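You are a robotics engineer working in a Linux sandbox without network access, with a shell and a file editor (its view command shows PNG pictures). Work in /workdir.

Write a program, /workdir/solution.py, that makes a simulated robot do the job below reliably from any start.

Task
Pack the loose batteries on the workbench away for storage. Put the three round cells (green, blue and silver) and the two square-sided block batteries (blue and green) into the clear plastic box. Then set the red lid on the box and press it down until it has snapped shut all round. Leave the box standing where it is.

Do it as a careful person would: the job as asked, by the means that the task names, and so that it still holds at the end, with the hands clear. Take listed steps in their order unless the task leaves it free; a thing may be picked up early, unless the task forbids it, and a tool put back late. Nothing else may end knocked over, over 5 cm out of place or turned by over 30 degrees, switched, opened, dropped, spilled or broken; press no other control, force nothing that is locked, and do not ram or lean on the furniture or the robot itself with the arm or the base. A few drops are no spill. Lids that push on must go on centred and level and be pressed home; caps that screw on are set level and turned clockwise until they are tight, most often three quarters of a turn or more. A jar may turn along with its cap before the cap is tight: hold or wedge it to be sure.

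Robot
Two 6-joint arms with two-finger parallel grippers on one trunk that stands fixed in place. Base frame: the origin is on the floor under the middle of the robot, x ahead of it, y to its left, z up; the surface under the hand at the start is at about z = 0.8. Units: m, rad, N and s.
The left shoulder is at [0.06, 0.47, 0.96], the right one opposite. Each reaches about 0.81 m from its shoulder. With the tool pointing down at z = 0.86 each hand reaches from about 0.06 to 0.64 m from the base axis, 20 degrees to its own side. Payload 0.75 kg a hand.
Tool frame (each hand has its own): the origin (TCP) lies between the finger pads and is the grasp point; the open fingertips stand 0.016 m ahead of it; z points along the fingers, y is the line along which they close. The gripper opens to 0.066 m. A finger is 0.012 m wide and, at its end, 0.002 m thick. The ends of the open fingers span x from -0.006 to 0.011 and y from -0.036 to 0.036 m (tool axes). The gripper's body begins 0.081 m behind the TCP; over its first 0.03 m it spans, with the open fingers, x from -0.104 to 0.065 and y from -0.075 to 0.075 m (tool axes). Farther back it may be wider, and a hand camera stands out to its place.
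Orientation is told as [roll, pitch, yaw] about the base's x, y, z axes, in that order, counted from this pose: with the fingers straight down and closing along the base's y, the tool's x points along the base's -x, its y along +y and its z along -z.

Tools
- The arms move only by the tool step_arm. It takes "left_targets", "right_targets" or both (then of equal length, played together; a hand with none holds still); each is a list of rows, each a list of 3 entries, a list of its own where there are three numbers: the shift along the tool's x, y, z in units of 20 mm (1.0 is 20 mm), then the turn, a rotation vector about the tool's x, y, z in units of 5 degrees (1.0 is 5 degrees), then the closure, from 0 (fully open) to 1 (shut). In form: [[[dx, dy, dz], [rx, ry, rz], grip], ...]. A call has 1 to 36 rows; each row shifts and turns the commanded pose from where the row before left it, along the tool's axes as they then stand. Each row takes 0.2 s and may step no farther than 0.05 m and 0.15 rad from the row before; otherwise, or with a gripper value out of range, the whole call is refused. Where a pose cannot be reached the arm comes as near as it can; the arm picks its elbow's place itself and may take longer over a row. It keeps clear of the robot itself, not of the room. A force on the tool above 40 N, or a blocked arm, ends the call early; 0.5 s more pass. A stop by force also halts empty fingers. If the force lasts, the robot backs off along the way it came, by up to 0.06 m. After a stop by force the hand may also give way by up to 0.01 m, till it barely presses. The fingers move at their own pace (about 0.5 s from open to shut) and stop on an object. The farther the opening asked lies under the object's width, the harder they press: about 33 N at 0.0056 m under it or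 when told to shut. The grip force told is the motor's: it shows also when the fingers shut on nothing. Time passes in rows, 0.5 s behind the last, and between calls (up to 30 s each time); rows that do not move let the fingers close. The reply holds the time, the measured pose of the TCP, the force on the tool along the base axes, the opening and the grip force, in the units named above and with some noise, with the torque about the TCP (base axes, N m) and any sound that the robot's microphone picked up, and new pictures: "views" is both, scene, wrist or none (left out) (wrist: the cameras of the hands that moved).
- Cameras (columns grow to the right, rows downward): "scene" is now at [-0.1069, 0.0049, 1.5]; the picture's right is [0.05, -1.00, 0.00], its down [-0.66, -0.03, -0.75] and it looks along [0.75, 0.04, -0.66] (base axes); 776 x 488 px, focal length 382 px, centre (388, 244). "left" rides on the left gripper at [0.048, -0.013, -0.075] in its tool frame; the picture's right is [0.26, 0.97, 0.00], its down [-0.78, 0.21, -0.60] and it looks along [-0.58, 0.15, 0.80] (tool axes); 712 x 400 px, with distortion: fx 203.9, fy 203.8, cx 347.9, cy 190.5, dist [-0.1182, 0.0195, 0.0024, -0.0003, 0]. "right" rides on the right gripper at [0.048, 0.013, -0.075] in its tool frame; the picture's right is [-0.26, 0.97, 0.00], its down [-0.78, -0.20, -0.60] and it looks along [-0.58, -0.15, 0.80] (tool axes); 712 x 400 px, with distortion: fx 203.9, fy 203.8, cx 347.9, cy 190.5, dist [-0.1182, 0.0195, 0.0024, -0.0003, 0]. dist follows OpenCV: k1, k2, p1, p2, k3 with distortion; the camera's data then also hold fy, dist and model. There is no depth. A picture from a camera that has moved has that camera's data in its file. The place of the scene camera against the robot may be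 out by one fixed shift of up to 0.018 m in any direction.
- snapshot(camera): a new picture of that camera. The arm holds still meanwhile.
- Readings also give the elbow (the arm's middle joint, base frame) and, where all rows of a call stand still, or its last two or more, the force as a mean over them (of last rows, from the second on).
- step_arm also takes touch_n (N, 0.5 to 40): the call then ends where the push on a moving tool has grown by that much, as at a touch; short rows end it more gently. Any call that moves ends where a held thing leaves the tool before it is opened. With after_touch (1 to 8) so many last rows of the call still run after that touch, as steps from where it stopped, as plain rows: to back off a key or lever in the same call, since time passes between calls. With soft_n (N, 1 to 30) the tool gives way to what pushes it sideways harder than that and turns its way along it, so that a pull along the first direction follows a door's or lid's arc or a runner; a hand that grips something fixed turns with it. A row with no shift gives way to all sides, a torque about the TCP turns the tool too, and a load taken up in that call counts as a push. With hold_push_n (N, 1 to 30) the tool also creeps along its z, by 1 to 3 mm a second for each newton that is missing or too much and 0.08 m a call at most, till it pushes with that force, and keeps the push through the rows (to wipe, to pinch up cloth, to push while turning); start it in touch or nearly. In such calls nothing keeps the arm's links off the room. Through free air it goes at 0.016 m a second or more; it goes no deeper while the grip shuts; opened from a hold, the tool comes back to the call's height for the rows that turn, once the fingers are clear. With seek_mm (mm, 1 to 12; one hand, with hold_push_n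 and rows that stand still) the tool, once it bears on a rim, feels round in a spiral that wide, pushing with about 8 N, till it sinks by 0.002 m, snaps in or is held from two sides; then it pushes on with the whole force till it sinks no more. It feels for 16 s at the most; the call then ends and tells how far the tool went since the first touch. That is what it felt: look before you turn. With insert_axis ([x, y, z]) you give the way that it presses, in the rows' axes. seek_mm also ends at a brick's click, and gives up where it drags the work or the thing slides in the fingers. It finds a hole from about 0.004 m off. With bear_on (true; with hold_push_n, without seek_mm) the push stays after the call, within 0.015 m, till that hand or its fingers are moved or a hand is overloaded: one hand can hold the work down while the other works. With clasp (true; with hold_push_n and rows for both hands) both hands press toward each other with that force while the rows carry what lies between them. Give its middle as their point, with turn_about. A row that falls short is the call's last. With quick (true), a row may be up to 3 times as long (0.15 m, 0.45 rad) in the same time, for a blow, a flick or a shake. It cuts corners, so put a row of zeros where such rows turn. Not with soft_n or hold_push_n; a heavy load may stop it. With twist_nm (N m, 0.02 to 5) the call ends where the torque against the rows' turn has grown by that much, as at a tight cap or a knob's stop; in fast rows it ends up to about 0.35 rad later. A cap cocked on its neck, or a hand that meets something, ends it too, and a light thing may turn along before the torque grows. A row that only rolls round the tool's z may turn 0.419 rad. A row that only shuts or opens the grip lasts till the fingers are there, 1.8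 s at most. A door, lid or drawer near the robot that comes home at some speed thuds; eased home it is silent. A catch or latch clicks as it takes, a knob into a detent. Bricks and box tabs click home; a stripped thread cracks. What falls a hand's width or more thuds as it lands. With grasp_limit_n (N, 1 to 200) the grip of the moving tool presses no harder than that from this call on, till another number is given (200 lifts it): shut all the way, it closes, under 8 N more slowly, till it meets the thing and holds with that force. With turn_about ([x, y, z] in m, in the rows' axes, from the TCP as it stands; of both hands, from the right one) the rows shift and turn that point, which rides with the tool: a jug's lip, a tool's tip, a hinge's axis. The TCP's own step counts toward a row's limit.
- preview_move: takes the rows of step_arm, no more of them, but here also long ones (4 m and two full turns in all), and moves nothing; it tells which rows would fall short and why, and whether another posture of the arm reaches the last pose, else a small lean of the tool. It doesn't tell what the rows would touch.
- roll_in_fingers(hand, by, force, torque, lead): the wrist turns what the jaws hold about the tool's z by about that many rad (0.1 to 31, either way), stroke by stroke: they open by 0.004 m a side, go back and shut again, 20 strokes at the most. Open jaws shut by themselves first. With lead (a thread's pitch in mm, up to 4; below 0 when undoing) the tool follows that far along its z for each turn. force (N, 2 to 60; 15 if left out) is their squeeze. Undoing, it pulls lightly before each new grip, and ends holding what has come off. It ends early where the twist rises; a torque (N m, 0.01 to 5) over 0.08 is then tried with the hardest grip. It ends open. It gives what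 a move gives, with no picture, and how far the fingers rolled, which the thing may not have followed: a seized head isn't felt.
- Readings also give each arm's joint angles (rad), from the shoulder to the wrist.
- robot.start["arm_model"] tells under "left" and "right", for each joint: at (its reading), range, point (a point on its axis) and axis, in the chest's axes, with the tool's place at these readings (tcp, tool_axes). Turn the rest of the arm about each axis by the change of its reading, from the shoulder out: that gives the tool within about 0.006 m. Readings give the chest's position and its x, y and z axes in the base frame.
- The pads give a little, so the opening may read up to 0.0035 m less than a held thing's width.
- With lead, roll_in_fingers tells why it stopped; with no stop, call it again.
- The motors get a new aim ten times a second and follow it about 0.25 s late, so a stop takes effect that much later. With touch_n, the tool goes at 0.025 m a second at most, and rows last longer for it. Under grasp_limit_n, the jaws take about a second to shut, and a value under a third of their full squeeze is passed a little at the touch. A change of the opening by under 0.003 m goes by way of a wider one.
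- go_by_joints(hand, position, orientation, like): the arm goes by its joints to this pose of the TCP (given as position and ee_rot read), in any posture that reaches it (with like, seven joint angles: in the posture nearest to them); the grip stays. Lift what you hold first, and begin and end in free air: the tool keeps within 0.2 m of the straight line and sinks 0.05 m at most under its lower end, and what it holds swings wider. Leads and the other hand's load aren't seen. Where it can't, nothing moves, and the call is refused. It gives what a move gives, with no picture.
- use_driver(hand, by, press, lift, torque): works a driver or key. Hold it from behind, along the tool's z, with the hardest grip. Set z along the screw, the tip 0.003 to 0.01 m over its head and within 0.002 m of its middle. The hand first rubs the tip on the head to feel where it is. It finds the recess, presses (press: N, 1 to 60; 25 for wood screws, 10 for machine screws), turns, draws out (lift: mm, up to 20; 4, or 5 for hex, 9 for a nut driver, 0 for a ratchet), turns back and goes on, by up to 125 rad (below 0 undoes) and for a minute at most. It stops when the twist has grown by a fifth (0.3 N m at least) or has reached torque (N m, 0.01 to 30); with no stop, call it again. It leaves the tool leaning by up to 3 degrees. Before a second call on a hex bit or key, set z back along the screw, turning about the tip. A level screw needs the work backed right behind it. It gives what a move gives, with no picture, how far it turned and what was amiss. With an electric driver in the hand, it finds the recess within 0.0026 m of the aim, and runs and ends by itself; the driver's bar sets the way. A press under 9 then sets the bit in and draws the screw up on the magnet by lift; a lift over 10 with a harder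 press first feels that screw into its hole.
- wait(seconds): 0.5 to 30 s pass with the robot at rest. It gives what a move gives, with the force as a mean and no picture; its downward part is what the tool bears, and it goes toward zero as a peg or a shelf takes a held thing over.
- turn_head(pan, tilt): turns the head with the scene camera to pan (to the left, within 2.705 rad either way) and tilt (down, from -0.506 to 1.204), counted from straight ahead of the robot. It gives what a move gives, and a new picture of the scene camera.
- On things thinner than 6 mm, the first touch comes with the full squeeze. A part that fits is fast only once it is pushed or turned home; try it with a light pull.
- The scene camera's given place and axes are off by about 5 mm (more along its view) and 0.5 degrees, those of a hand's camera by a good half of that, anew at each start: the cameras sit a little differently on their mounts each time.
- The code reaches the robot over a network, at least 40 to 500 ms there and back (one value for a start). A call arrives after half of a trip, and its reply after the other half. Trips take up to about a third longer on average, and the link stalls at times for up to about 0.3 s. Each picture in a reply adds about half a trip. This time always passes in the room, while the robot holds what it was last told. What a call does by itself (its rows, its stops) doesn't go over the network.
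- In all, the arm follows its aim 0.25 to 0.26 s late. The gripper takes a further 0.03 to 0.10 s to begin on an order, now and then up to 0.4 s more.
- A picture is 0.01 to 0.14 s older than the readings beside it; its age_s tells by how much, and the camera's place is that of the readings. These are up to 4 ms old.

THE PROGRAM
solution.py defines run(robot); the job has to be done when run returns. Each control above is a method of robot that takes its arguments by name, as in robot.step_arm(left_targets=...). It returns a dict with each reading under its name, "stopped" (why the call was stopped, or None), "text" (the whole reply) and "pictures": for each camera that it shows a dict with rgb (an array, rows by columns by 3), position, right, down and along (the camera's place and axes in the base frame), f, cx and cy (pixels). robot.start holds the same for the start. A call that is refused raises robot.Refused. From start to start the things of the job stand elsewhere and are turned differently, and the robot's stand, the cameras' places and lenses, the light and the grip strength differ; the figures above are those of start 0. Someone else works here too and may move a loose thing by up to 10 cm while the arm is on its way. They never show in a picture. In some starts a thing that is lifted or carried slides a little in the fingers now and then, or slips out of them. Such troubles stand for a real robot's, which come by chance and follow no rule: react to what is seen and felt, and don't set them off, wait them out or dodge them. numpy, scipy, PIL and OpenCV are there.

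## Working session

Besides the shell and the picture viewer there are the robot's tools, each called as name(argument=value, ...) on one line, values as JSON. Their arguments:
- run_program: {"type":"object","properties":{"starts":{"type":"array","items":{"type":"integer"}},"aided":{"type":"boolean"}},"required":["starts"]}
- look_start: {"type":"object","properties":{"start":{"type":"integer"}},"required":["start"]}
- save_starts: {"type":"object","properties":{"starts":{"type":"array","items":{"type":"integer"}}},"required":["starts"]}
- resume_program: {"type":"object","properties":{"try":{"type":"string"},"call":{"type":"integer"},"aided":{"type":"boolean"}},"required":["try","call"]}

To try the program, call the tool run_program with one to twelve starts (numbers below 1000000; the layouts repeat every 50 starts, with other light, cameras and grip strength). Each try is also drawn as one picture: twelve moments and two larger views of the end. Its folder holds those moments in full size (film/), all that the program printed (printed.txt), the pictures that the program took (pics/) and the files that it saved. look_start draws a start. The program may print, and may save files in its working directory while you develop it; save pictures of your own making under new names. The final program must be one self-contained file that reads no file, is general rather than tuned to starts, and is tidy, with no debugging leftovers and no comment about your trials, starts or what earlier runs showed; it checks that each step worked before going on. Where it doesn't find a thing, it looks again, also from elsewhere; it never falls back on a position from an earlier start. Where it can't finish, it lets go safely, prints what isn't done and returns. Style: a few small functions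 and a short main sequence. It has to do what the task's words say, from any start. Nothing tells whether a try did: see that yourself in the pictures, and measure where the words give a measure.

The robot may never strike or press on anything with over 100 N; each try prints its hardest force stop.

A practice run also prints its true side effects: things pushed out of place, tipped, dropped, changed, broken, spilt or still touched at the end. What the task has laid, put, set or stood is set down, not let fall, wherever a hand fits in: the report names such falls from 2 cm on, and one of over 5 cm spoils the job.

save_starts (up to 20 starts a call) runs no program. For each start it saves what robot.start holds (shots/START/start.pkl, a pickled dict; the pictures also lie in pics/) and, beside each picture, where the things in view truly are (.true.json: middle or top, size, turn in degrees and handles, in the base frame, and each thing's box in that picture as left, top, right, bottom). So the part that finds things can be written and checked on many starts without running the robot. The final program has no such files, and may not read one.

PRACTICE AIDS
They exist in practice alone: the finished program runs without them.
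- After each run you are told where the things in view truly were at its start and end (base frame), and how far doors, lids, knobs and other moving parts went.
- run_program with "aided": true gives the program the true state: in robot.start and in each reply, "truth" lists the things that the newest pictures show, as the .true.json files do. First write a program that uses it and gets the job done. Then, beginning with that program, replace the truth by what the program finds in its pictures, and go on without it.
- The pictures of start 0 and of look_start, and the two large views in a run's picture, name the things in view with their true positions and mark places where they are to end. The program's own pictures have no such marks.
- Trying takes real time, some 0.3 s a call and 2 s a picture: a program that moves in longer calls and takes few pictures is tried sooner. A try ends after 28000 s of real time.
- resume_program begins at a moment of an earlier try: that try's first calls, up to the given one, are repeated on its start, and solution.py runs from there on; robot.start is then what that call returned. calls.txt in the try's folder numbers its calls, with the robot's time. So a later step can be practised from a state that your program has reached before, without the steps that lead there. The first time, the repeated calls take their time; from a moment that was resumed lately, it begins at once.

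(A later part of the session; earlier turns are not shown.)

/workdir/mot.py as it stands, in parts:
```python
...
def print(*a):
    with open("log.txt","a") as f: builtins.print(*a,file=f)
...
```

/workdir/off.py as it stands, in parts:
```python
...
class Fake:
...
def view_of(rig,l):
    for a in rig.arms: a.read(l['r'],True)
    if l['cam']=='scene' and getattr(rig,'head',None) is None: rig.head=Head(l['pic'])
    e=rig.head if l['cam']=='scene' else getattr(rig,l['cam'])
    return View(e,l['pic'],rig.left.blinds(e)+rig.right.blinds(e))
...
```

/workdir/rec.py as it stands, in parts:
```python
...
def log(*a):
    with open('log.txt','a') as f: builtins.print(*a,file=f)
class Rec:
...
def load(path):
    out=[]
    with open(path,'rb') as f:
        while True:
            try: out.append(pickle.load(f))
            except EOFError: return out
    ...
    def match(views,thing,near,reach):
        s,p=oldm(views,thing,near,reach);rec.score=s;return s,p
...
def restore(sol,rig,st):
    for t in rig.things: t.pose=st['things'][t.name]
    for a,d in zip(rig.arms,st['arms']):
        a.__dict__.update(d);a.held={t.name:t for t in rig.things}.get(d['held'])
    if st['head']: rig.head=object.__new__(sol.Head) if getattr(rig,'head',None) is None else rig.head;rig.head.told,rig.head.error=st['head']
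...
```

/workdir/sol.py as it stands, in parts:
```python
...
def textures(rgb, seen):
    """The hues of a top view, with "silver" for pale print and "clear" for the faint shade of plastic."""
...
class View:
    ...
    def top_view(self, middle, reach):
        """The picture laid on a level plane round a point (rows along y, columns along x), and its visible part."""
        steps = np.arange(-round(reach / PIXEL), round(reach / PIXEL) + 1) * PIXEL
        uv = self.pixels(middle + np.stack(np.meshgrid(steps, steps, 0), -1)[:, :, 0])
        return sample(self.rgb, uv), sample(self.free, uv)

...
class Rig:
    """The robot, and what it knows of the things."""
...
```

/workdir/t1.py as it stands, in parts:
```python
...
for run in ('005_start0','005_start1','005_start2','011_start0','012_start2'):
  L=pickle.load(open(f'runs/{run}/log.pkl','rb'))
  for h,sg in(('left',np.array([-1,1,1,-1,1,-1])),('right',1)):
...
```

run_program(starts=[0,1,3,4,5,6,7,8], aided=true)

```text
start 0: the program ran to its end; ended at 183 s after 100 calls; force stops 0; side effects: cell blue is still touched; picture: runs/021_start0/film.png
truly, at the start (base frame, m): green rechargeable cell middle [0.5, 0.1, 0.807], turned 0.0 degrees; clear spares box middle [0.382, -0.017, 0.83], turned -171.0 degrees; blue rechargeable cell middle [0.44, 0.1, 0.807], turned 0.0 degrees; silver rechargeable cell middle [0.38, 0.1, 0.807], turned 0.0 degrees; block battery middle [0.545, 0.098, 0.824], turned -146.0 degrees; block battery middle [0.363, -0.104, 0.824], turned 168.0 degrees; lid middle [0.41, -0.24, 0.85], turned -90.0 degrees; steel parts dish middle [0.41, -0.24, 0.821], turned -90.0 degrees; soldering iron cord middle [0.628, -0.045, 0.808]; brass wool tip cleaner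 middle [0.66, -0.215, 0.814], turned -90.0 degrees; red spare board middle [0.6, 0.095, 0.804], turned -79.0 degrees; circuit board with a cold joint middle [0.65, -0.33, 0.806], turned -84.0 degrees
truly, at the end (base frame, m): green rechargeable cell middle [0.5, 0.1, 0.807], turned 0.0 degrees; clear spares box middle [0.383, -0.017, 0.83], turned -169.0 degrees; blue rechargeable cell middle [0.442, -0.004, 0.885], turned 21.0 degrees; silver rechargeable cell middle [0.441, -0.012, 0.829], turned 147.0 degrees; block battery middle [0.545, 0.098, 0.824], turned -146.0 degrees; block battery middle [0.363, -0.104, 0.824], turned 168.0 degrees; soldering iron cord middle [0.628, -0.045, 0.808]; red spare board middle [0.6, 0.095, 0.804], turned -79.0 degrees; lid middle [0.41, -0.24, 0.85], turned -90.0 degrees; steel parts dish middle [0.41, -0.24, 0.821], turned -90.0 degrees; heat dial middle [0.73, 0.0, 0.83], turned to -125.0 degrees (shut -125.0, open 125.0); soldering station switch middle [0.734, 0.038, 0.827], turned to -10.0 degrees (shut -10.0, open 10.0); brass wool tip cleaner middle [0.66, -0.215, 0.814], turned -90.0 degrees; soldering iron middle [0.75, -0.135, 0.838], turned 90.0 degrees; cross screwdriver middle [0.74, 0.155, 0.815], turned -6.0 degrees; touch stylus middle [0.681, 0.231, 0.804], turned 104.0 degrees
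truly, parts that move: parts scale tare button slides from 0 (shut) to 2 (open) mm: -0 at the start, -0 to -0 on the way, -0 at the end; heat dial turns from -125 (shut) to 125 (open) degrees: -125 at the start, -125 to -125 on the way, -125 at the end; soldering station switch turns from -10 (shut) to 10 (open) degrees: -10 at the start, -10 to -10 on the way, -10 at the end
the box is not where it was

start 1: the program ran to its end; ended at 403 s after 192 calls; force stops 0; side effects: none; picture: runs/021_start1/film.png
truly, at the start (base frame, m): green rechargeable cell middle [0.4, 0.2, 0.807], turned 0.0 degrees; clear spares box middle [0.291, 0.062, 0.83], turned 54.0 degrees; blue rechargeable cell middle [0.34, 0.2, 0.807], turned 0.0 degrees; silver rechargeable cell middle [0.28, 0.2, 0.807], turned 0.0 degrees; block battery middle [0.449, 0.159, 0.824], turned 173.0 degrees; block battery middle [0.413, -0.002, 0.824], turned -159.0 degrees; lid middle [0.31, -0.14, 0.85], turned -90.0 degrees; steel parts dish middle [0.31, -0.14, 0.821], turned -90.0 degrees; red spare board middle [0.5, 0.195, 0.804], turned -79.0 degrees; soldering iron cord middle [0.528, 0.055, 0.808]; touch stylus middle [0.581, 0.331, 0.804], turned 104.0 degrees; brass wool tip cleaner middle [0.56, -0.115, 0.814], turned -90.0 degrees; marker pen middle [0.56, 0.43, 0.809], turned -20.0 degrees; cross screwdriver middle [0.64, 0.255, 0.815], turned -6.0 degrees; black spare board middle [0.495, 0.505, 0.804], turned -116.0 degrees; circuit board with a cold joint middle [0.55, -0.23, 0.806], turned -84.0 degrees
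truly, at the end (base frame, m): green rechargeable cell middle [0.299, 0.058, 0.811], turned 42.0 degrees; clear spares box middle [0.296, 0.054, 0.83], turned 52.0 degrees; blue rechargeable cell middle [0.284, 0.035, 0.811], turned 42.0 degrees; silver rechargeable cell middle [0.266, 0.014, 0.811], turned 52.0 degrees; block battery middle [0.328, 0.091, 0.828], turned 144.0 degrees; block battery middle [0.314, 0.076, 0.828], turned -38.0 degrees; black spare board middle [0.495, 0.505, 0.804], turned -116.0 degrees; purple spare board middle [0.495, -0.405, 0.804], turned -113.0 degrees; marker pen middle [0.56, 0.43, 0.809], turned -20.0 degrees; pliers middle [0.581, -0.471, 0.807], turned 2.0 degrees; parts scale middle [0.61, -0.57, 0.809], turned -90.0 degrees; touch stylus middle [0.581, 0.331, 0.804], turned 104.0 degrees; stub aerial middle [0.647, 0.433, 0.804], turned 14.0 degrees; flux pen middle [0.604, -0.313, 0.807], turned -97.0 degrees; usb extender middle [0.681, 0.452, 0.804], turned -17.0 degrees; lid middle [0.31, -0.14, 0.85], turned -90.0 degrees
truly, parts that move: parts scale tare button slides from 0 (shut) to 2 (open) mm: -0 at the start, -0 to -0 on the way, -0 at the end; heat dial turns from -125 (shut) to 125 (open) degrees: -125 at the start, -125 to -125 on the way, -125 at the end; soldering station switch turns from -10 (shut) to 10 (open) degrees: -10 at the start, -10 to -10 on the way, -10 at the end
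packed at call 192

start 3: the program crashed; ended at 20 s after 9 calls; force stops 0; side effects: none; picture: runs/021_start3/film.png
truly, at the start (base frame, m): green rechargeable cell middle [0.4, 0.2, 0.807], turned 0.0 degrees; clear spares box middle [0.28, 0.025, 0.83], turned 4.0 degrees; blue rechargeable cell middle [0.34, 0.2, 0.807], turned 0.0 degrees; silver rechargeable cell middle [0.28, 0.2, 0.807], turned 0.0 degrees; block battery middle [0.37, 0.131, 0.824], turned -96.0 degrees; block battery middle [0.419, 0.018, 0.824], turned -156.0 degrees; lid middle [0.31, -0.14, 0.85], turned -90.0 degrees; steel parts dish middle [0.31, -0.14, 0.821], turned -90.0 degrees; soldering iron cord middle [0.528, 0.055, 0.808]; brass wool tip cleaner middle [0.56, -0.115, 0.814], turned -90.0 degrees; red spare board middle [0.5, 0.195, 0.804], turned -79.0 degrees; circuit board with a cold joint middle [0.55, -0.23, 0.806], turned -84.0 degrees; soldering iron middle [0.65, -0.035, 0.838], turned 90.0 degrees; solder reel middle [0.645, -0.115, 0.813], turned -77.0 degrees; touch stylus middle [0.581, 0.331, 0.804], turned 104.0 degrees; heat dial middle [0.63, 0.1, 0.83], turned to -125.0 degrees (shut -125.0, open 125.0)
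truly, at the end (base frame, m): green rechargeable cell middle [0.4, 0.2, 0.807], turned 0.0 degrees; clear spares box middle [0.28, 0.025, 0.83], turned 4.0 degrees; blue rechargeable cell middle [0.34, 0.2, 0.807], turned 0.0 degrees; silver rechargeable cell middle [0.28, 0.2, 0.807], turned 0.0 degrees; block battery middle [0.37, 0.131, 0.824], turned -96.0 degrees; block battery middle [0.419, 0.018, 0.824], turned -156.0 degrees; black spare board middle [0.495, 0.505, 0.804], turned -116.0 degrees; purple spare board middle [0.495, -0.405, 0.804], turned -113.0 degrees; pliers middle [0.581, -0.471, 0.807], turned 2.0 degrees; marker pen middle [0.56, 0.43, 0.809], turned -20.0 degrees; parts scale middle [0.61, -0.57, 0.809], turned -90.0 degrees; touch stylus middle [0.581, 0.331, 0.804], turned 104.0 degrees; stub aerial middle [0.647, 0.433, 0.804], turned 14.0 degrees; flux pen middle [0.604, -0.313, 0.807], turned -97.0 degrees; lid middle [0.31, -0.14, 0.85], turned -90.0 degrees; usb extender middle [0.681, 0.452, 0.804], turned -17.0 degrees
truly, parts that move: heat dial turns from -125 (shut) to 125 (open) degrees: -125 at the start, -125 to -125 on the way, -125 at the end
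Traceback (most recent call last):
  File "solution.py", line 7, in run
    sol.survey(rig)
    ~~~~~~~~~~^^^^^
  File "/workdir/sol.py", line 795, in survey
    calibrate(rig)
    ~~~~~~~~~^^^^^
  File "/workdir/sol.py", line 775, in calibrate
    fit_mount(arm, own)
    ~~~~~~~~~^^^^^^^^^^
  File "/workdir/sol.py", line 668, in fit_mount
    step = best_step(terms, drift, np.repeat([1.2 * MM, 0.15 * DEG], 3), reach)
  File "/workdir/sol.py", line 620, in best_step
    J, offsets = (np.concatenate(part) for part in zip(*terms))
    ^^^^^^^^^^
ValueError: not enough values to unpack (expected 2, got 0)

start 4: the program ran to its end; ended at 465 s after 214 calls; force stops 0; side effects: none; picture: runs/021_start4/film.png
truly, at the start (base frame, m): green rechargeable cell middle [0.5, 0.2, 0.807], turned 0.0 degrees; clear spares box middle [0.411, 0.044, 0.83], turned 154.0 degrees; blue rechargeable cell middle [0.44, 0.2, 0.807], turned 0.0 degrees; silver rechargeable cell middle [0.38, 0.2, 0.807], turned 0.0 degrees; block battery middle [0.561, 0.082, 0.824], turned -128.0 degrees; block battery middle [0.554, -0.061, 0.824], turned -131.0 degrees; lid middle [0.41, -0.14, 0.85], turned -90.0 degrees; steel parts dish middle [0.41, -0.14, 0.821], turned -90.0 degrees; red spare board middle [0.6, 0.195, 0.804], turned -79.0 degrees; brass wool tip cleaner middle [0.66, -0.115, 0.814], turned -90.0 degrees; soldering iron cord middle [0.628, 0.055, 0.808]; circuit board with a cold joint middle [0.65, -0.23, 0.806], turned -84.0 degrees; touch stylus middle [0.681, 0.331, 0.804], turned 104.0 degrees; marker pen middle [0.66, 0.43, 0.809], turned -20.0 degrees; black spare board middle [0.595, 0.505, 0.804], turned -116.0 degrees; soldering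 iron middle [0.75, -0.035, 0.838], turned 90.0 degrees
truly, at the end (base frame, m): green rechargeable cell middle [0.419, 0.041, 0.811], turned 140.0 degrees; clear spares box middle [0.4, 0.047, 0.83], turned 158.0 degrees; blue rechargeable cell middle [0.434, 0.033, 0.811], turned 146.0 degrees; silver rechargeable cell middle [0.444, 0.022, 0.811], turned -34.0 degrees; block battery middle [0.403, 0.06, 0.828], turned 146.0 degrees; block battery middle [0.36, 0.065, 0.828], turned -84.0 degrees; black spare board middle [0.595, 0.505, 0.804], turned -116.0 degrees; purple spare board middle [0.595, -0.405, 0.804], turned -113.0 degrees; marker pen middle [0.66, 0.43, 0.809], turned -20.0 degrees; pliers middle [0.681, -0.471, 0.807], turned 2.0 degrees; lid middle [0.41, -0.14, 0.85], turned -90.0 degrees
truly, parts that move: parts scale tare button slides from 0 (shut) to 2 (open) mm: -0 at the start, -0 to -0 on the way, -0 at the end; heat dial turns from -125 (shut) to 125 (open) degrees: -125 at the start, -125 to -125 on the way, -125 at the end; soldering station switch turns from -10 (shut) to 10 (open) degrees: -10 at the start, -10 to -10 on the way, -10 at the end
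packed at call 214

start 5: the program ran to its end; ended at 263 s after 145 calls; force stops 0; side effects: block battery is still touched; picture: runs/021_start5/film.png
truly, at the start (base frame, m): green rechargeable cell middle [0.45, 0.15, 0.807], turned 0.0 degrees; clear spares box middle [0.317, 0.013, 0.83], turned -82.0 degrees; blue rechargeable cell middle [0.39, 0.15, 0.807], turned 0.0 degrees; silver rechargeable cell middle [0.33, 0.15, 0.807], turned 0.0 degrees; block battery middle [0.444, 0.0, 0.824], turned -56.0 degrees; block battery middle [0.418, -0.057, 0.824], turned -175.0 degrees; lid middle [0.36, -0.19, 0.85], turned -90.0 degrees; steel parts dish middle [0.36, -0.19, 0.821], turned -90.0 degrees; large nut middle [0.538, -0.14, 0.803], turned -90.0 degrees; large washer middle [0.553, -0.175, 0.801], turned -10.0 degrees; wing nut middle [0.558, -0.215, 0.807], turned -50.0 degrees; soldering iron cord middle [0.578, 0.005, 0.808]; brass wool tip cleaner middle [0.61, -0.165, 0.814], turned -90.0 degrees; circuit board with a cold joint middle [0.6, -0.28, 0.806], turned -84.0 degrees; red spare board middle [0.55, 0.145, 0.804], turned -79.0 degrees; soldering iron middle [0.7, -0.085, 0.838], turned 90.0 degrees
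truly, at the end (base frame, m): green rechargeable cell middle [0.313, -0.004, 0.811], turned 87.0 degrees; clear spares box middle [0.316, 0.001, 0.83], turned -83.0 degrees; blue rechargeable cell middle [0.319, -0.029, 0.811], turned -92.0 degrees; silver rechargeable cell middle [0.323, -0.051, 0.811], turned -80.0 degrees; block battery middle [0.447, 0.003, 0.824], turned -51.0 degrees; block battery middle [0.418, -0.057, 0.824], turned -175.0 degrees; soldering iron cord middle [0.578, 0.005, 0.808]; large nut middle [0.538, -0.14, 0.803], turned -90.0 degrees; red spare board middle [0.55, 0.145, 0.804], turned -79.0 degrees; large washer middle [0.553, -0.175, 0.801], turned -10.0 degrees; steel parts dish middle [0.36, -0.19, 0.821], turned -90.0 degrees; lid middle [0.36, -0.19, 0.85], turned -90.0 degrees; brass wool tip cleaner middle [0.61, -0.165, 0.814], turned -90.0 degrees; heat dial middle [0.68, 0.05, 0.83], turned to -125.0 degrees (shut -125.0, open 125.0); wing nut middle [0.558, -0.215, 0.807], turned -50.0 degrees; soldering iron middle [0.7, -0.085, 0.838], turned 90.0 degrees
truly, parts that move: parts scale tare button slides from 0 (shut) to 2 (open) mm: -0 at the start, -0 to -0 on the way, -0 at the end; fume fan switch turns from -10 (shut) to 10 (open) degrees: -10 at the start, -10 to -10 on the way, -10 at the end; heat dial turns from -125 (shut) to 125 (open) degrees: -125 at the start, -125 to -125 on the way, -125 at the end; soldering station switch turns from -10 (shut) to 10 (open) degrees: -10 at the start, -10 to -10 on the way, -10 at the end
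the fingers missed the blue block

start 6: the program ran to its end; ended at 356 s after 199 calls; force stops 0; side effects: none; picture: runs/021_start6/film.png
truly, at the start (base frame, m): green rechargeable cell middle [0.5, 0.15, 0.807], turned 0.0 degrees; clear spares box middle [0.37, 0.012, 0.83], turned -81.0 degrees; blue rechargeable cell middle [0.44, 0.15, 0.807], turned 0.0 degrees; silver rechargeable cell middle [0.38, 0.15, 0.807], turned 0.0 degrees; block battery middle [0.453, 0.0, 0.824], turned -102.0 degrees; block battery middle [0.557, -0.126, 0.824], turned -27.0 degrees; lid middle [0.41, -0.19, 0.85], turned -90.0 degrees; steel parts dish middle [0.41, -0.19, 0.821], turned -90.0 degrees; red spare board middle [0.6, 0.145, 0.804], turned -79.0 degrees; soldering iron cord middle [0.628, 0.005, 0.808]; brass wool tip cleaner middle [0.66, -0.165, 0.814], turned -90.0 degrees; touch stylus middle [0.681, 0.281, 0.804], turned 104.0 degrees; black spare board middle [0.595, 0.455, 0.804], turned -116.0 degrees; marker pen middle [0.66, 0.38, 0.809], turned -20.0 degrees; circuit board with a cold joint middle [0.65, -0.28, 0.806], turned -84.0 degrees; cross screwdriver middle [0.74, 0.205, 0.815], turned -6.0 degrees
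truly, at the end (base frame, m): green rechargeable cell middle [0.372, 0.0, 0.811], turned 97.0 degrees; clear spares box middle [0.368, 0.015, 0.83], turned -83.0 degrees; blue rechargeable cell middle [0.378, -0.023, 0.811], turned 117.0 degrees; silver rechargeable cell middle [0.381, -0.038, 0.811], turned 118.0 degrees; block battery middle [0.374, 0.063, 0.828], turned 37.0 degrees; block battery middle [0.351, 0.037, 0.828], turned -81.0 degrees; purple spare board middle [0.595, -0.455, 0.804], turned -113.0 degrees; black spare board middle [0.595, 0.455, 0.804], turned -116.0 degrees; lid middle [0.41, -0.19, 0.85], turned -90.0 degrees; parts scale tare button middle [0.624, -0.675, 0.819], slid to -0.0 (shut 0.0, open 0.002); steel parts dish middle [0.41, -0.19, 0.821], turned -90.0 degrees; pliers middle [0.681, -0.521, 0.807], turned 2.0 degrees; marker pen middle [0.66, 0.38, 0.809], turned -20.0 degrees
truly, parts that move: parts scale tare button slides from 0 (shut) to 2 (open) mm: -0 at the start, -0 to -0 on the way, -0 at the end; heat dial turns from -125 (shut) to 125 (open) degrees: -125 at the start, -125 to -125 on the way, -125 at the end; soldering station switch turns from -10 (shut) to 10 (open) degrees: -10 at the start, -10 to -10 on the way, -10 at the end
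packed at call 199

start 7: the program ran to its end; ended at 425 s after 191 calls; force stops 0; side effects: none; picture: runs/021_start7/film.png
truly, at the start (base frame, m): green rechargeable cell middle [0.45, 0.1, 0.807], turned 0.0 degrees; clear spares box middle [0.326, -0.036, 0.83], turned 117.0 degrees; blue rechargeable cell middle [0.39, 0.1, 0.807], turned 0.0 degrees; silver rechargeable cell middle [0.33, 0.1, 0.807], turned 0.0 degrees; block battery middle [0.467, 0.006, 0.824], turned 14.0 degrees; block battery middle [0.434, -0.065, 0.824], turned -11.0 degrees; lid middle [0.36, -0.24, 0.85], turned -90.0 degrees; steel parts dish middle [0.36, -0.24, 0.821], turned -90.0 degrees; red spare board middle [0.55, 0.095, 0.804], turned -79.0 degrees; soldering iron cord middle [0.578, -0.045, 0.808]; touch stylus middle [0.631, 0.231, 0.804], turned 104.0 degrees; marker pen middle [0.61, 0.33, 0.809], turned -20.0 degrees; cross screwdriver middle [0.69, 0.155, 0.815], turned -6.0 degrees; black spare board middle [0.545, 0.405, 0.804], turned -116.0 degrees; soldering station switch middle [0.684, 0.038, 0.827], turned to -10.0 degrees (shut -10.0, open 10.0); heat dial middle [0.68, 0.0, 0.83], turned to -125.0 degrees (shut -125.0, open 125.0)
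truly, at the end (base frame, m): green rechargeable cell middle [0.348, -0.07, 0.811], turned 106.0 degrees; clear spares box middle [0.332, -0.038, 0.83], turned 116.0 degrees; blue rechargeable cell middle [0.352, -0.085, 0.811], turned -71.0 degrees; silver rechargeable cell middle [0.342, -0.044, 0.811], turned -66.0 degrees; block battery middle [0.331, 0.002, 0.828], turned 117.0 degrees; block battery middle [0.302, -0.018, 0.828], turned -65.0 degrees; purple spare board middle [0.545, -0.505, 0.804], turned -113.0 degrees; lid middle [0.36, -0.24, 0.85], turned -90.0 degrees; black spare board middle [0.545, 0.405, 0.804], turned -116.0 degrees; steel parts dish middle [0.36, -0.24, 0.821], turned -90.0 degrees; pliers middle [0.631, -0.572, 0.807], turned 2.0 degrees; parts scale tare button middle [0.574, -0.725, 0.819], slid to -0.0 (shut 0.0, open 0.002); circuit board with a cold joint middle [0.6, -0.33, 0.806], turned -84.0 degrees; marker pen middle [0.61, 0.33, 0.809], turned -20.0 degrees; wing nut middle [0.558, -0.265, 0.807], turned -50.0 degrees; flux pen middle [0.654, -0.413, 0.807], turned -97.0 degrees
truly, parts that move: soldering station switch turns from -10 (shut) to 10 (open) degrees: -10 at the start, -10 to -10 on the way, -10 at the end; heat dial turns from -125 (shut) to 125 (open) degrees: -125 at the start, -125 to -125 on the way, -125 at the end; parts scale tare button slides from 0 (shut) to 2 (open) mm: -0 at the start, -0 to -0 on the way, -0 at the end
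packed at call 191

start 8: the program ran to its end; ended at 422 s after 218 calls; force stops 0; side effects: none; picture: runs/021_start8/film.png
truly, at the start (base frame, m): green rechargeable cell middle [0.5, 0.1, 0.807], turned 0.0 degrees; clear spares box middle [0.39, -0.05, 0.83], turned -90.0 degrees; blue rechargeable cell middle [0.44, 0.1, 0.807], turned 0.0 degrees; silver rechargeable cell middle [0.38, 0.1, 0.807], turned 0.0 degrees; block battery middle [0.49, -0.032, 0.824], turned 47.0 degrees; block battery middle [0.527, -0.235, 0.824], turned -71.0 degrees; lid middle [0.41, -0.24, 0.85], turned -90.0 degrees; steel parts dish middle [0.41, -0.24, 0.821], turned -90.0 degrees; black spare board middle [0.595, 0.405, 0.804], turned -116.0 degrees
truly, at the end (base frame, m): green rechargeable cell middle [0.391, -0.037, 0.811], turned 85.0 degrees; clear spares box middle [0.386, -0.042, 0.83], turned -86.0 degrees; blue rechargeable cell middle [0.392, -0.067, 0.811], turned 92.0 degrees; silver rechargeable cell middle [0.389, -0.09, 0.811], turned 87.0 degrees; block battery middle [0.409, -0.007, 0.828], turned 94.0 degrees; block battery middle [0.376, -0.006, 0.828], turned -90.0 degrees; lid middle [0.41, -0.24, 0.85], turned -90.0 degrees; purple spare board middle [0.595, -0.505, 0.804], turned -113.0 degrees; steel parts dish middle [0.41, -0.24, 0.821], turned -90.0 degrees; black spare board middle [0.595, 0.405, 0.804], turned -116.0 degrees; pliers middle [0.681, -0.572, 0.807], turned 2.0 degrees; parts scale tare button middle [0.624, -0.725, 0.819], slid to -0.0 (shut 0.0, open 0.002); circuit board with a cold joint middle [0.65, -0.33, 0.806], turned -84.0 degrees
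truly, parts that move: parts scale tare button slides from 0 (shut) to 2 (open) mm: -0 at the start, -0 to -0 on the way, -0 at the end; heat dial turns from -125 (shut) to 125 (open) degrees: -125 at the start, -125 to -125 on the way, -125 at the end; soldering station switch turns from -10 (shut) to 10 (open) degrees: -10 at the start, -10 to -10 on the way, -10 at the end
packed at call 218
```

```bash
cd /workdir && grep -h 'loc\|##\|TROU' runs/021_start3/log.txt | cut -c1-170; echo; grep -h 'loc.*box\|##\|TROU' runs/021_start0/log.txt | cut -c1-150; echo;  grep -h 'loc.*b[ol][xo]\|TROU' runs/021_start5/log.txt | cut -c1-150; tail -5 runs/021_start5/log.txt
```

```text
  loc 7 pic 2 red lid True 0.56 [ 0.3192 -0.1462  0.8499] yaw 90.1 tilt 0.0 ERR [ 9.2 -6.2 -0.1] 0.1 tt 0 ['56/105'] 0.4s
  loc 7 pic 2 clear box True 0.27 [0.5712 0.2571 0.8298] yaw 174.7 tilt 0.0 ERR [291.2 232.1  -0.2] -9.3 tt 0 ['43/344'] 0.6s
  loc 7 pic 2 silver cell True 0.56 [0.2866 0.1934 0.8068] yaw 1.2 tilt 90.0 ERR [ 6.6 -6.6 -0.2] 1.2 tt 90 ['9/19'] 0.3s
  loc 7 pic 2 blue cell True 0.46 [0.721  0.3081 0.8068] yaw 242.0 tilt 90.0 ERR [381.  108.1  -0.2] 62.0 tt 90 ['9/13'] 0.3s
  loc 7 pic 2 green cell True 0.51 [0.4053 0.1901 0.8068] yaw 0.6 tilt 90.0 ERR [ 5.3 -9.9 -0.2] 0.6 tt 90 ['12/18'] 0.3s
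  loc 7 pic 2 blue block True 0.63 [0.3897 0.124  0.8083] yaw 98.8 tilt 90.0 ERR [ 19.7  -7.  -15.7] 14.8 tt 0 ['13/20'] 0.2s
  loc 7 pic 2 green block True 0.72 [0.426  0.0097 0.8218] yaw 21.9 tilt 0.0 ERR [ 7.  -8.3 -2.2] -2.1 tt 0 ['13/18'] 0.2s

  loc 7 pic 2 clear box True 0.44 [ 0.3841 -0.011   0.8298] yaw 9.0 tilt 0.0 ERR [ 2.1  6.  -0.2] 0.0 tt 0 ['212/344'] 0.5s
  loc 53 pic 17 clear box True 0.54 [ 0.3854 -0.0145  0.8298] yaw 9.5 tilt 0.0 ERR [ 3.4  2.5 -0.2] 0.5 tt 0 ['213/344', '135/285', '221/344', '160/25
  loc 72 pic 21 clear box True 0.17 [ 0.4003 -0.0147  0.8298] yaw 1.3 tilt 0.0 ERR [18.3  2.3 -0.2] -7.7 tt 0 ['22/194', '54/177'] 0.5s
  loc 85 pic 23 clear box True 0.34 [ 0.4263 -0.0069  0.8298] yaw 11.1 tilt 0.0 ERR [43.3 10.1 -0.2] 0.1 tt 0 ['91/294', '88/210'] 0.6s
## box [0.383, -0.017, 0.83] -169.0 0 ('green ', [-137, -93, 7], -11, 90) ('blue r', [-78, -104, 7], -11, 90) ('silver', [-58, 6, 29], -44, 0) ('block
  loc 100 pic 27 clear box False 0.14 [ 0.4263 -0.0069  0.8298] yaw 11.1 tilt 0.0 ERR [43.3 10.1 -0.2] 0.1 tt 0 ['37/241', '91/190'] 0.5s
TROUBLE the box is not where it was

  loc 7 pic 2 clear box True 0.52 [0.3274 0.0144 0.8298] yaw 97.8 tilt 0.0 ERR [10.4  1.4 -0.2] -0.2 tt 0 ['228/344'] 0.5s
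  loc 7 pic 2 blue block True 0.75 [0.4572 0.0012 0.8219] yaw 123.5 tilt 0.0 ERR [13.2  1.2 -2.1] -0.5 tt 0 ['13/18'] 0.2s
  loc 7 pic 2 green block True 0.78 [ 0.4311 -0.0571  0.8218] yaw -0.0 tilt 0.0 ERR [13.1 -0.1 -2.2] -5.0 tt 0 ['14/18'] 0.2s
  loc 54 pic 17 clear box True 0.38 [0.3263 0.0169 0.8298] yaw 98.4 tilt 0.0 ERR [ 9.3  3.9 -0.2] 0.4 tt 0 ['233/344', '72/266', '181/344', '159/277']
  loc 54 pic 17 blue block True 0.76 [0.4555 0.0045 0.8218] yaw 126.8 tilt 0.0 ERR [11.5  4.5 -2.2] 2.8 tt 0 ['15/18', '28/51', '39/54', '35/52'] 0.3s
  loc 54 pic 17 green block True 0.63 [ 0.4298 -0.0528  0.8218] yaw 5.0 tilt 0.0 ERR [11.8  4.2 -2.2] -0.0 tt 0 ['14/18', '34/54', '7/26', '17/52'] 0.
  loc 70 pic 21 clear box True 0.32 [0.3256 0.0175 0.8298] yaw 98.5 tilt 0.0 ERR [ 8.6  4.5 -0.2] 0.5 tt 0 ['117/248', '128/191'] 0.5s
  loc 80 pic 23 clear box True 0.19 [0.3242 0.0114 0.8298] yaw 98.2 tilt 0.0 ERR [ 8.2  5.4 -0.2] 0.2 tt 0 ['171/294', '176/263'] 0.5s
## box [0.316, 0.006, 0.83] -82.0 0 ('green ', [-124, 153, 7], 82, 90) ('blue r', [-132, 93, 7], 82, 90) ('silver', [49, 1, 11], 0, 90) ('block0', [24
  loc 95 pic 27 clear box True 0.46 [0.3239 0.011  0.8298] yaw 98.6 tilt 0.0 ERR [ 7.9  5.  -0.2] 0.6 tt 0 ['117/254', '155/223'] 0.5s
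  loc 105 pic 29 clear box True 0.16 [0.3251 0.0003 0.8298] yaw 98.0 tilt 0.0 ERR [ 9.1 -0.7 -0.2] 1.0 tt 0 ['117/293', '92/256'] 0.5s
## box [0.316, 0.001, 0.83] -83.0 0 ('green ', [-132, 151, 7], 83, 90) ('blue r', [30, -1, 11], -9, 90) ('silver', [52, 1, 11], 3, 90) ('block0', [17,
  loc 120 pic 33 clear box True 0.37 [0.3243 0.0056 0.8298] yaw 97.3 tilt 0.0 ERR [ 8.3  4.6 -0.2] 0.3 tt 0 ['119/275', '140/225'] 0.5s
  loc 130 pic 35 clear box True 0.16 [0.3244 0.006  0.8298] yaw 97.8 tilt 0.0 ERR [ 8.4  5.  -0.2] 0.8 tt 0 ['192/306', '154/254'] 0.4s
## box [0.316, 0.001, 0.83] -83.0 0 ('green ', [5, -4, 11], -10, 90) ('blue r', [30, -1, 11], -9, 90) ('silver', [52, 1, 11], 3, 90) ('block0', [17, 1
  loc 135 pic 37 blue block True 0.90 [0.4604 0.     0.8127] yaw 130.9 tilt 90.0 ERR [ 16.4   0.  -11.3] 6.9 tt 0 ['41/107', '7/11'] 0.2s
  loc 140 pic 39 blue block True 0.74 [ 0.4652 -0.0014  0.8083] yaw 34.2 tilt 90.0 ERR [ 21.2  -1.4 -15.7] -89.8 tt 0 ['35/121', '4/12'] 0.1s
TROUBLE the fingers missed the blue block
    mv 142 l [0.4638 0.0015 0.8443] e [0.2 0.5 0.3] [ 0.1 -0.  -0.1] q [-0.83  0.79  1.13 -0.14  0.81  0.16] F [7.9, -6.9, -1.1] w 0.0437 t 257.6
    mv 143 l [0.4636 0.0009 0.8196] e [ 0.  -0.1  0.6] [-0.1  0.   0.2] q [-0.84  0.82  1.15 -0.14  0.76  0.16] F [-2.0, 1.9, -1.4] w 0.0437 t 259.2
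    mv 144 l [0.4637 0.0005 0.8195] e [ 0.2 -0.4 -0. ] [-0.3  0.1  0.1] q [-0.83  0.82  1.15 -0.15  0.75  0.17] F [3.9, -3.2, 0.2] w 0.0172 t 261.6
    mv 145 l [0.4637 0.0004 0.8195] e [-0. -0.  0.] [-0.  -0.1 -0.1] q [-0.83  0.82  1.16 -0.15  0.75  0.17] F [7.5, -7.8, -0.1] w 0.0166 t 263.2
TROUBLE the fingers missed the blue block
```

```bash
cd /workdir && cat >> off.py <<'E'
from rec import restore
def replay(L,i):
    rig=Rig(Fake(L[i]['r']));restore(sol,rig,L[i]['state']);return rig
def views_of(L,*I):
    rig=replay(L,I[-1]);return rig,[view_of(rig,L[i]) for i in I]
E
cat > t8.py <<'E'
from off import *
ims=[]
for run,I in (('021_start3',[2]),('021_start0',[20,21]),('021_start5',[22,23])):
    L=load(f'runs/{run}/log.pkl');rig,V=views_of(L,*I);c=L[I[-1]]['T']['clear spares box']['centre']
    for v in V:
        rgb,seen=v.top_view(np.r_[c[:2],.857],.135);m=textures(rgb,seen)['clear']
        ims.append(np.vstack([np.clip((rgb[...,::-1]-.3)*300,0,255),np.repeat((m[...,None]+.5)*255,3,2)]))
cv2.imwrite('v/a.png',cv2.resize(np.hstack(ims).astype(np.uint8),None,fx=1.7,fy=1.7,interpolation=cv2.INTER_CUBIC))
E
python3 t8.py
```

```text
(no output)
```

View /workdir/v/a.png

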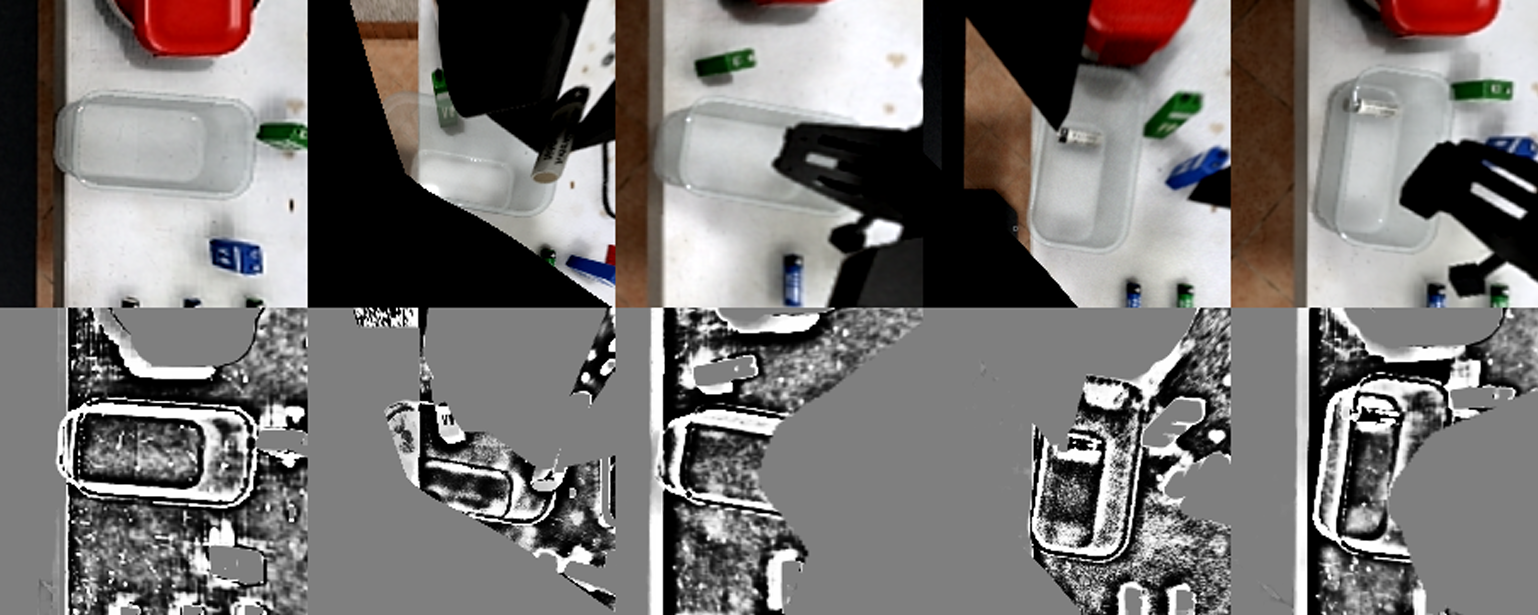

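```bash
cd /workdir && python3 - <<'E'
import re,glob,numpy as np,collections
D=collections.defaultdict(list)
for f in glob.glob('runs/02[01]_*/log.txt'):
    for l in open(f):
        m=re.match(r'\s+loc (\d+) pic (\d+) (\w+ \w+) True ([\d.]+) .*ERR \[(.*?)\] (\S+) tt \S+ \[(.*)\]',l)
        if not m: continue
        e=np.array(m[5].split(),float);S=np.array([x.strip(" '").split('/') for x in m[7].split(',')],int)
        kind={1:'head' if m[2]=='2' else 'hand',2:'both',4:'cal'}[len(S)]
        ok=np.linalg.norm(e[:2])<(20 if kind!='both' or 'start5' in f else 7) and abs(e[2])<7 and abs(float(m[6]))<8
        D[m[3],kind,'in' if -7<e[2]<-3.5 else '',ok].append((float(m[4]),S[:,0].sum()/S[:,1].sum()))
for k in sorted(D):
    a=np.array(D[k]);print(k,len(a),'score',np.percentile(a[:,0],[0,50,100]).round(2),'sup',np.percentile(a[:,1],[0,20,50,100]).round(2))
E
```

```text
('blue block', 'both', '', np.False_) 7 score [0.73 0.83 0.96] sup [0.27 0.3  0.37 0.69]
('blue block', 'both', '', True) 5 score [0.59 0.73 0.87] sup [0.61 0.63 0.65 0.77]
('blue block', 'both', 'in', np.False_) 7 score [0.54 0.68 0.83] sup [0.27 0.46 0.58 0.74]
('blue block', 'both', 'in', True) 3 score [0.78 0.8  0.85] sup [0.54 0.57 0.62 0.68]
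('blue block', 'cal', '', True) 11 score [0.51 0.79 0.89] sup [0.39 0.65 0.69 0.79]
('blue block', 'hand', '', np.False_) 2 score [0.46 0.65 0.84] sup [0.35 0.39 0.46 0.58]
('blue block', 'hand', 'in', np.False_) 1 score [0.88 0.88 0.88] sup [0.61 0.61 0.61 0.61]
('blue block', 'hand', 'in', True) 1 score [0.89 0.89 0.89] sup [0.63 0.63 0.63 0.63]
('blue block', 'head', '', np.False_) 2 score [0.54 0.58 0.63] sup [0.56 0.57 0.6  0.65]
('blue block', 'head', '', True) 10 score [0.74 0.8  0.9 ] sup [0.67 0.8  0.85 1.  ]
('blue cell', 'both', '', np.False_) 1 score [0.74 0.74 0.74] sup [0.71 0.71 0.71 0.71]
('blue cell', 'both', '', True) 8 score [0.59 0.72 0.77] sup [0.58 0.62 0.67 0.73]
('blue cell', 'both', 'in', np.False_) 6 score [0.31 0.48 0.54] sup [0.09 0.29 0.66 0.73]
('blue cell', 'both', 'in', True) 16 score [0.42 0.48 0.53] sup [0.36 0.52 0.57 0.71]
('blue cell', 'cal', '', True) 11 score [0.34 0.49 0.65] sup [0.27 0.53 0.6  0.72]
('blue cell', 'hand', 'in', True) 8 score [0.51 0.52 0.56] sup [0.48 0.52 0.59 0.69]
('blue cell', 'head', '', np.False_) 2 score [0.46 0.56 0.65] sup [0.69 0.72 0.76 0.82]
('blue cell', 'head', '', True) 10 score [0.49 0.57 0.64] sup [0.5  0.66 0.71 0.89]
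('clear box', 'both', '', np.False_) 19 score [0.17 0.33 0.39] sup [0.17 0.24 0.36 0.6 ]
('clear box', 'both', '', True) 49 score [0.16 0.3  0.58] sup [0.23 0.44 0.52 0.67]
('clear box', 'cal', '', True) 11 score [0.36 0.5  0.66] sup [0.41 0.52 0.58 0.62]
('clear box', 'head', '', np.False_) 1 score [0.27 0.27 0.27] sup [0.12 0.12 0.12 0.12]
('clear box', 'head', '', True) 11 score [0.44 0.55 0.66] sup [0.49 0.61 0.63 0.76]
('green block', 'both', '', np.False_) 2 score [0.71 0.84 0.97] sup [0.4  0.44 0.5  0.6 ]
('green block', 'both', '', True) 7 score [0.53 0.66 0.85] sup [0.41 0.49 0.55 0.77]
('green block', 'both', 'in', np.False_) 3 score [0.46 0.48 0.51] sup [0.31 0.33 0.37 0.51]
('green block', 'both', 'in', True) 2 score [0.61 0.63 0.65] sup [0.35 0.4  0.48 0.61]
('green block', 'cal', '', True) 11 score [0.63 0.73 0.83] sup [0.48 0.54 0.67 0.76]
('green block', 'hand', '', np.False_) 1 score [0.57 0.57 0.57] sup [0.1 0.1 0.1 0.1]
('green block', 'hand', 'in', True) 1 score [0.83 0.83 0.83] sup [0.48 0.48 0.48 0.48]
('green block', 'head', '', np.False_) 3 score [0.67 0.67 0.85] sup [0.59 0.61 0.65 0.88]
('green block', 'head', '', True) 9 score [0.69 0.77 0.82] sup [0.61 0.72 0.78 1.  ]
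('green cell', 'both', '', np.False_) 1 score [0.59 0.59 0.59] sup [0.66 0.66 0.66 0.66]
('green cell', 'both', '', True) 7 score [0.59 0.68 0.74] sup [0.57 0.65 0.66 0.72]
('green cell', 'both', 'in', np.False_) 5 score [0.28 0.37 0.56] sup [0.06 0.4  0.51 0.67]
('green cell', 'both', 'in', True) 11 score [0.38 0.45 0.51] sup [0.44 0.51 0.62 0.72]
('green cell', 'cal', '', True) 11 score [0.33 0.54 0.55] sup [0.31 0.51 0.64 0.72]
('green cell', 'hand', 'in', True) 6 score [0.54 0.57 0.6 ] sup [0.57 0.57 0.63 0.73]
('green cell', 'head', '', np.False_) 1 score [0.66 0.66 0.66] sup [0.59 0.59 0.59 0.59]
('green cell', 'head', '', True) 11 score [0.45 0.55 0.59] sup [0.53 0.59 0.67 0.78]
('red lid', 'hand', '', True) 5 score [0.61 0.64 0.66] sup [0.52 0.52 0.52 0.56]
('red lid', 'head', '', True) 12 score [0.54 0.65 0.68] sup [0.41 0.46 0.52 0.63]
('silver cell', 'both', '', np.False_) 1 score [0.28 0.28 0.28] sup [0.19 0.19 0.19 0.19]
('silver cell', 'both', '', True) 11 score [0.6  0.73 0.79] sup [0.32 0.35 0.36 0.44]
('silver cell', 'both', 'in', False) 12 score [0.32 0.47 0.53] sup [0.15 0.3  0.33 0.55]
('silver cell', 'both', 'in', True) 11 score [0.37 0.43 0.5 ] sup [0.2  0.22 0.3  0.47]
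('silver cell', 'cal', '', True) 11 score [0.39 0.52 0.6 ] sup [0.32 0.42 0.46 0.62]
('silver cell', 'hand', 'in', False) 1 score [0.41 0.41 0.41] sup [0.11 0.11 0.11 0.11]
('silver cell', 'hand', 'in', True) 9 score [0.4  0.58 0.63] sup [0.12 0.24 0.28 0.35]
('silver cell', 'head', '', True) 12 score [0.55 0.58 0.62] sup [0.32 0.41 0.6  0.74]
```

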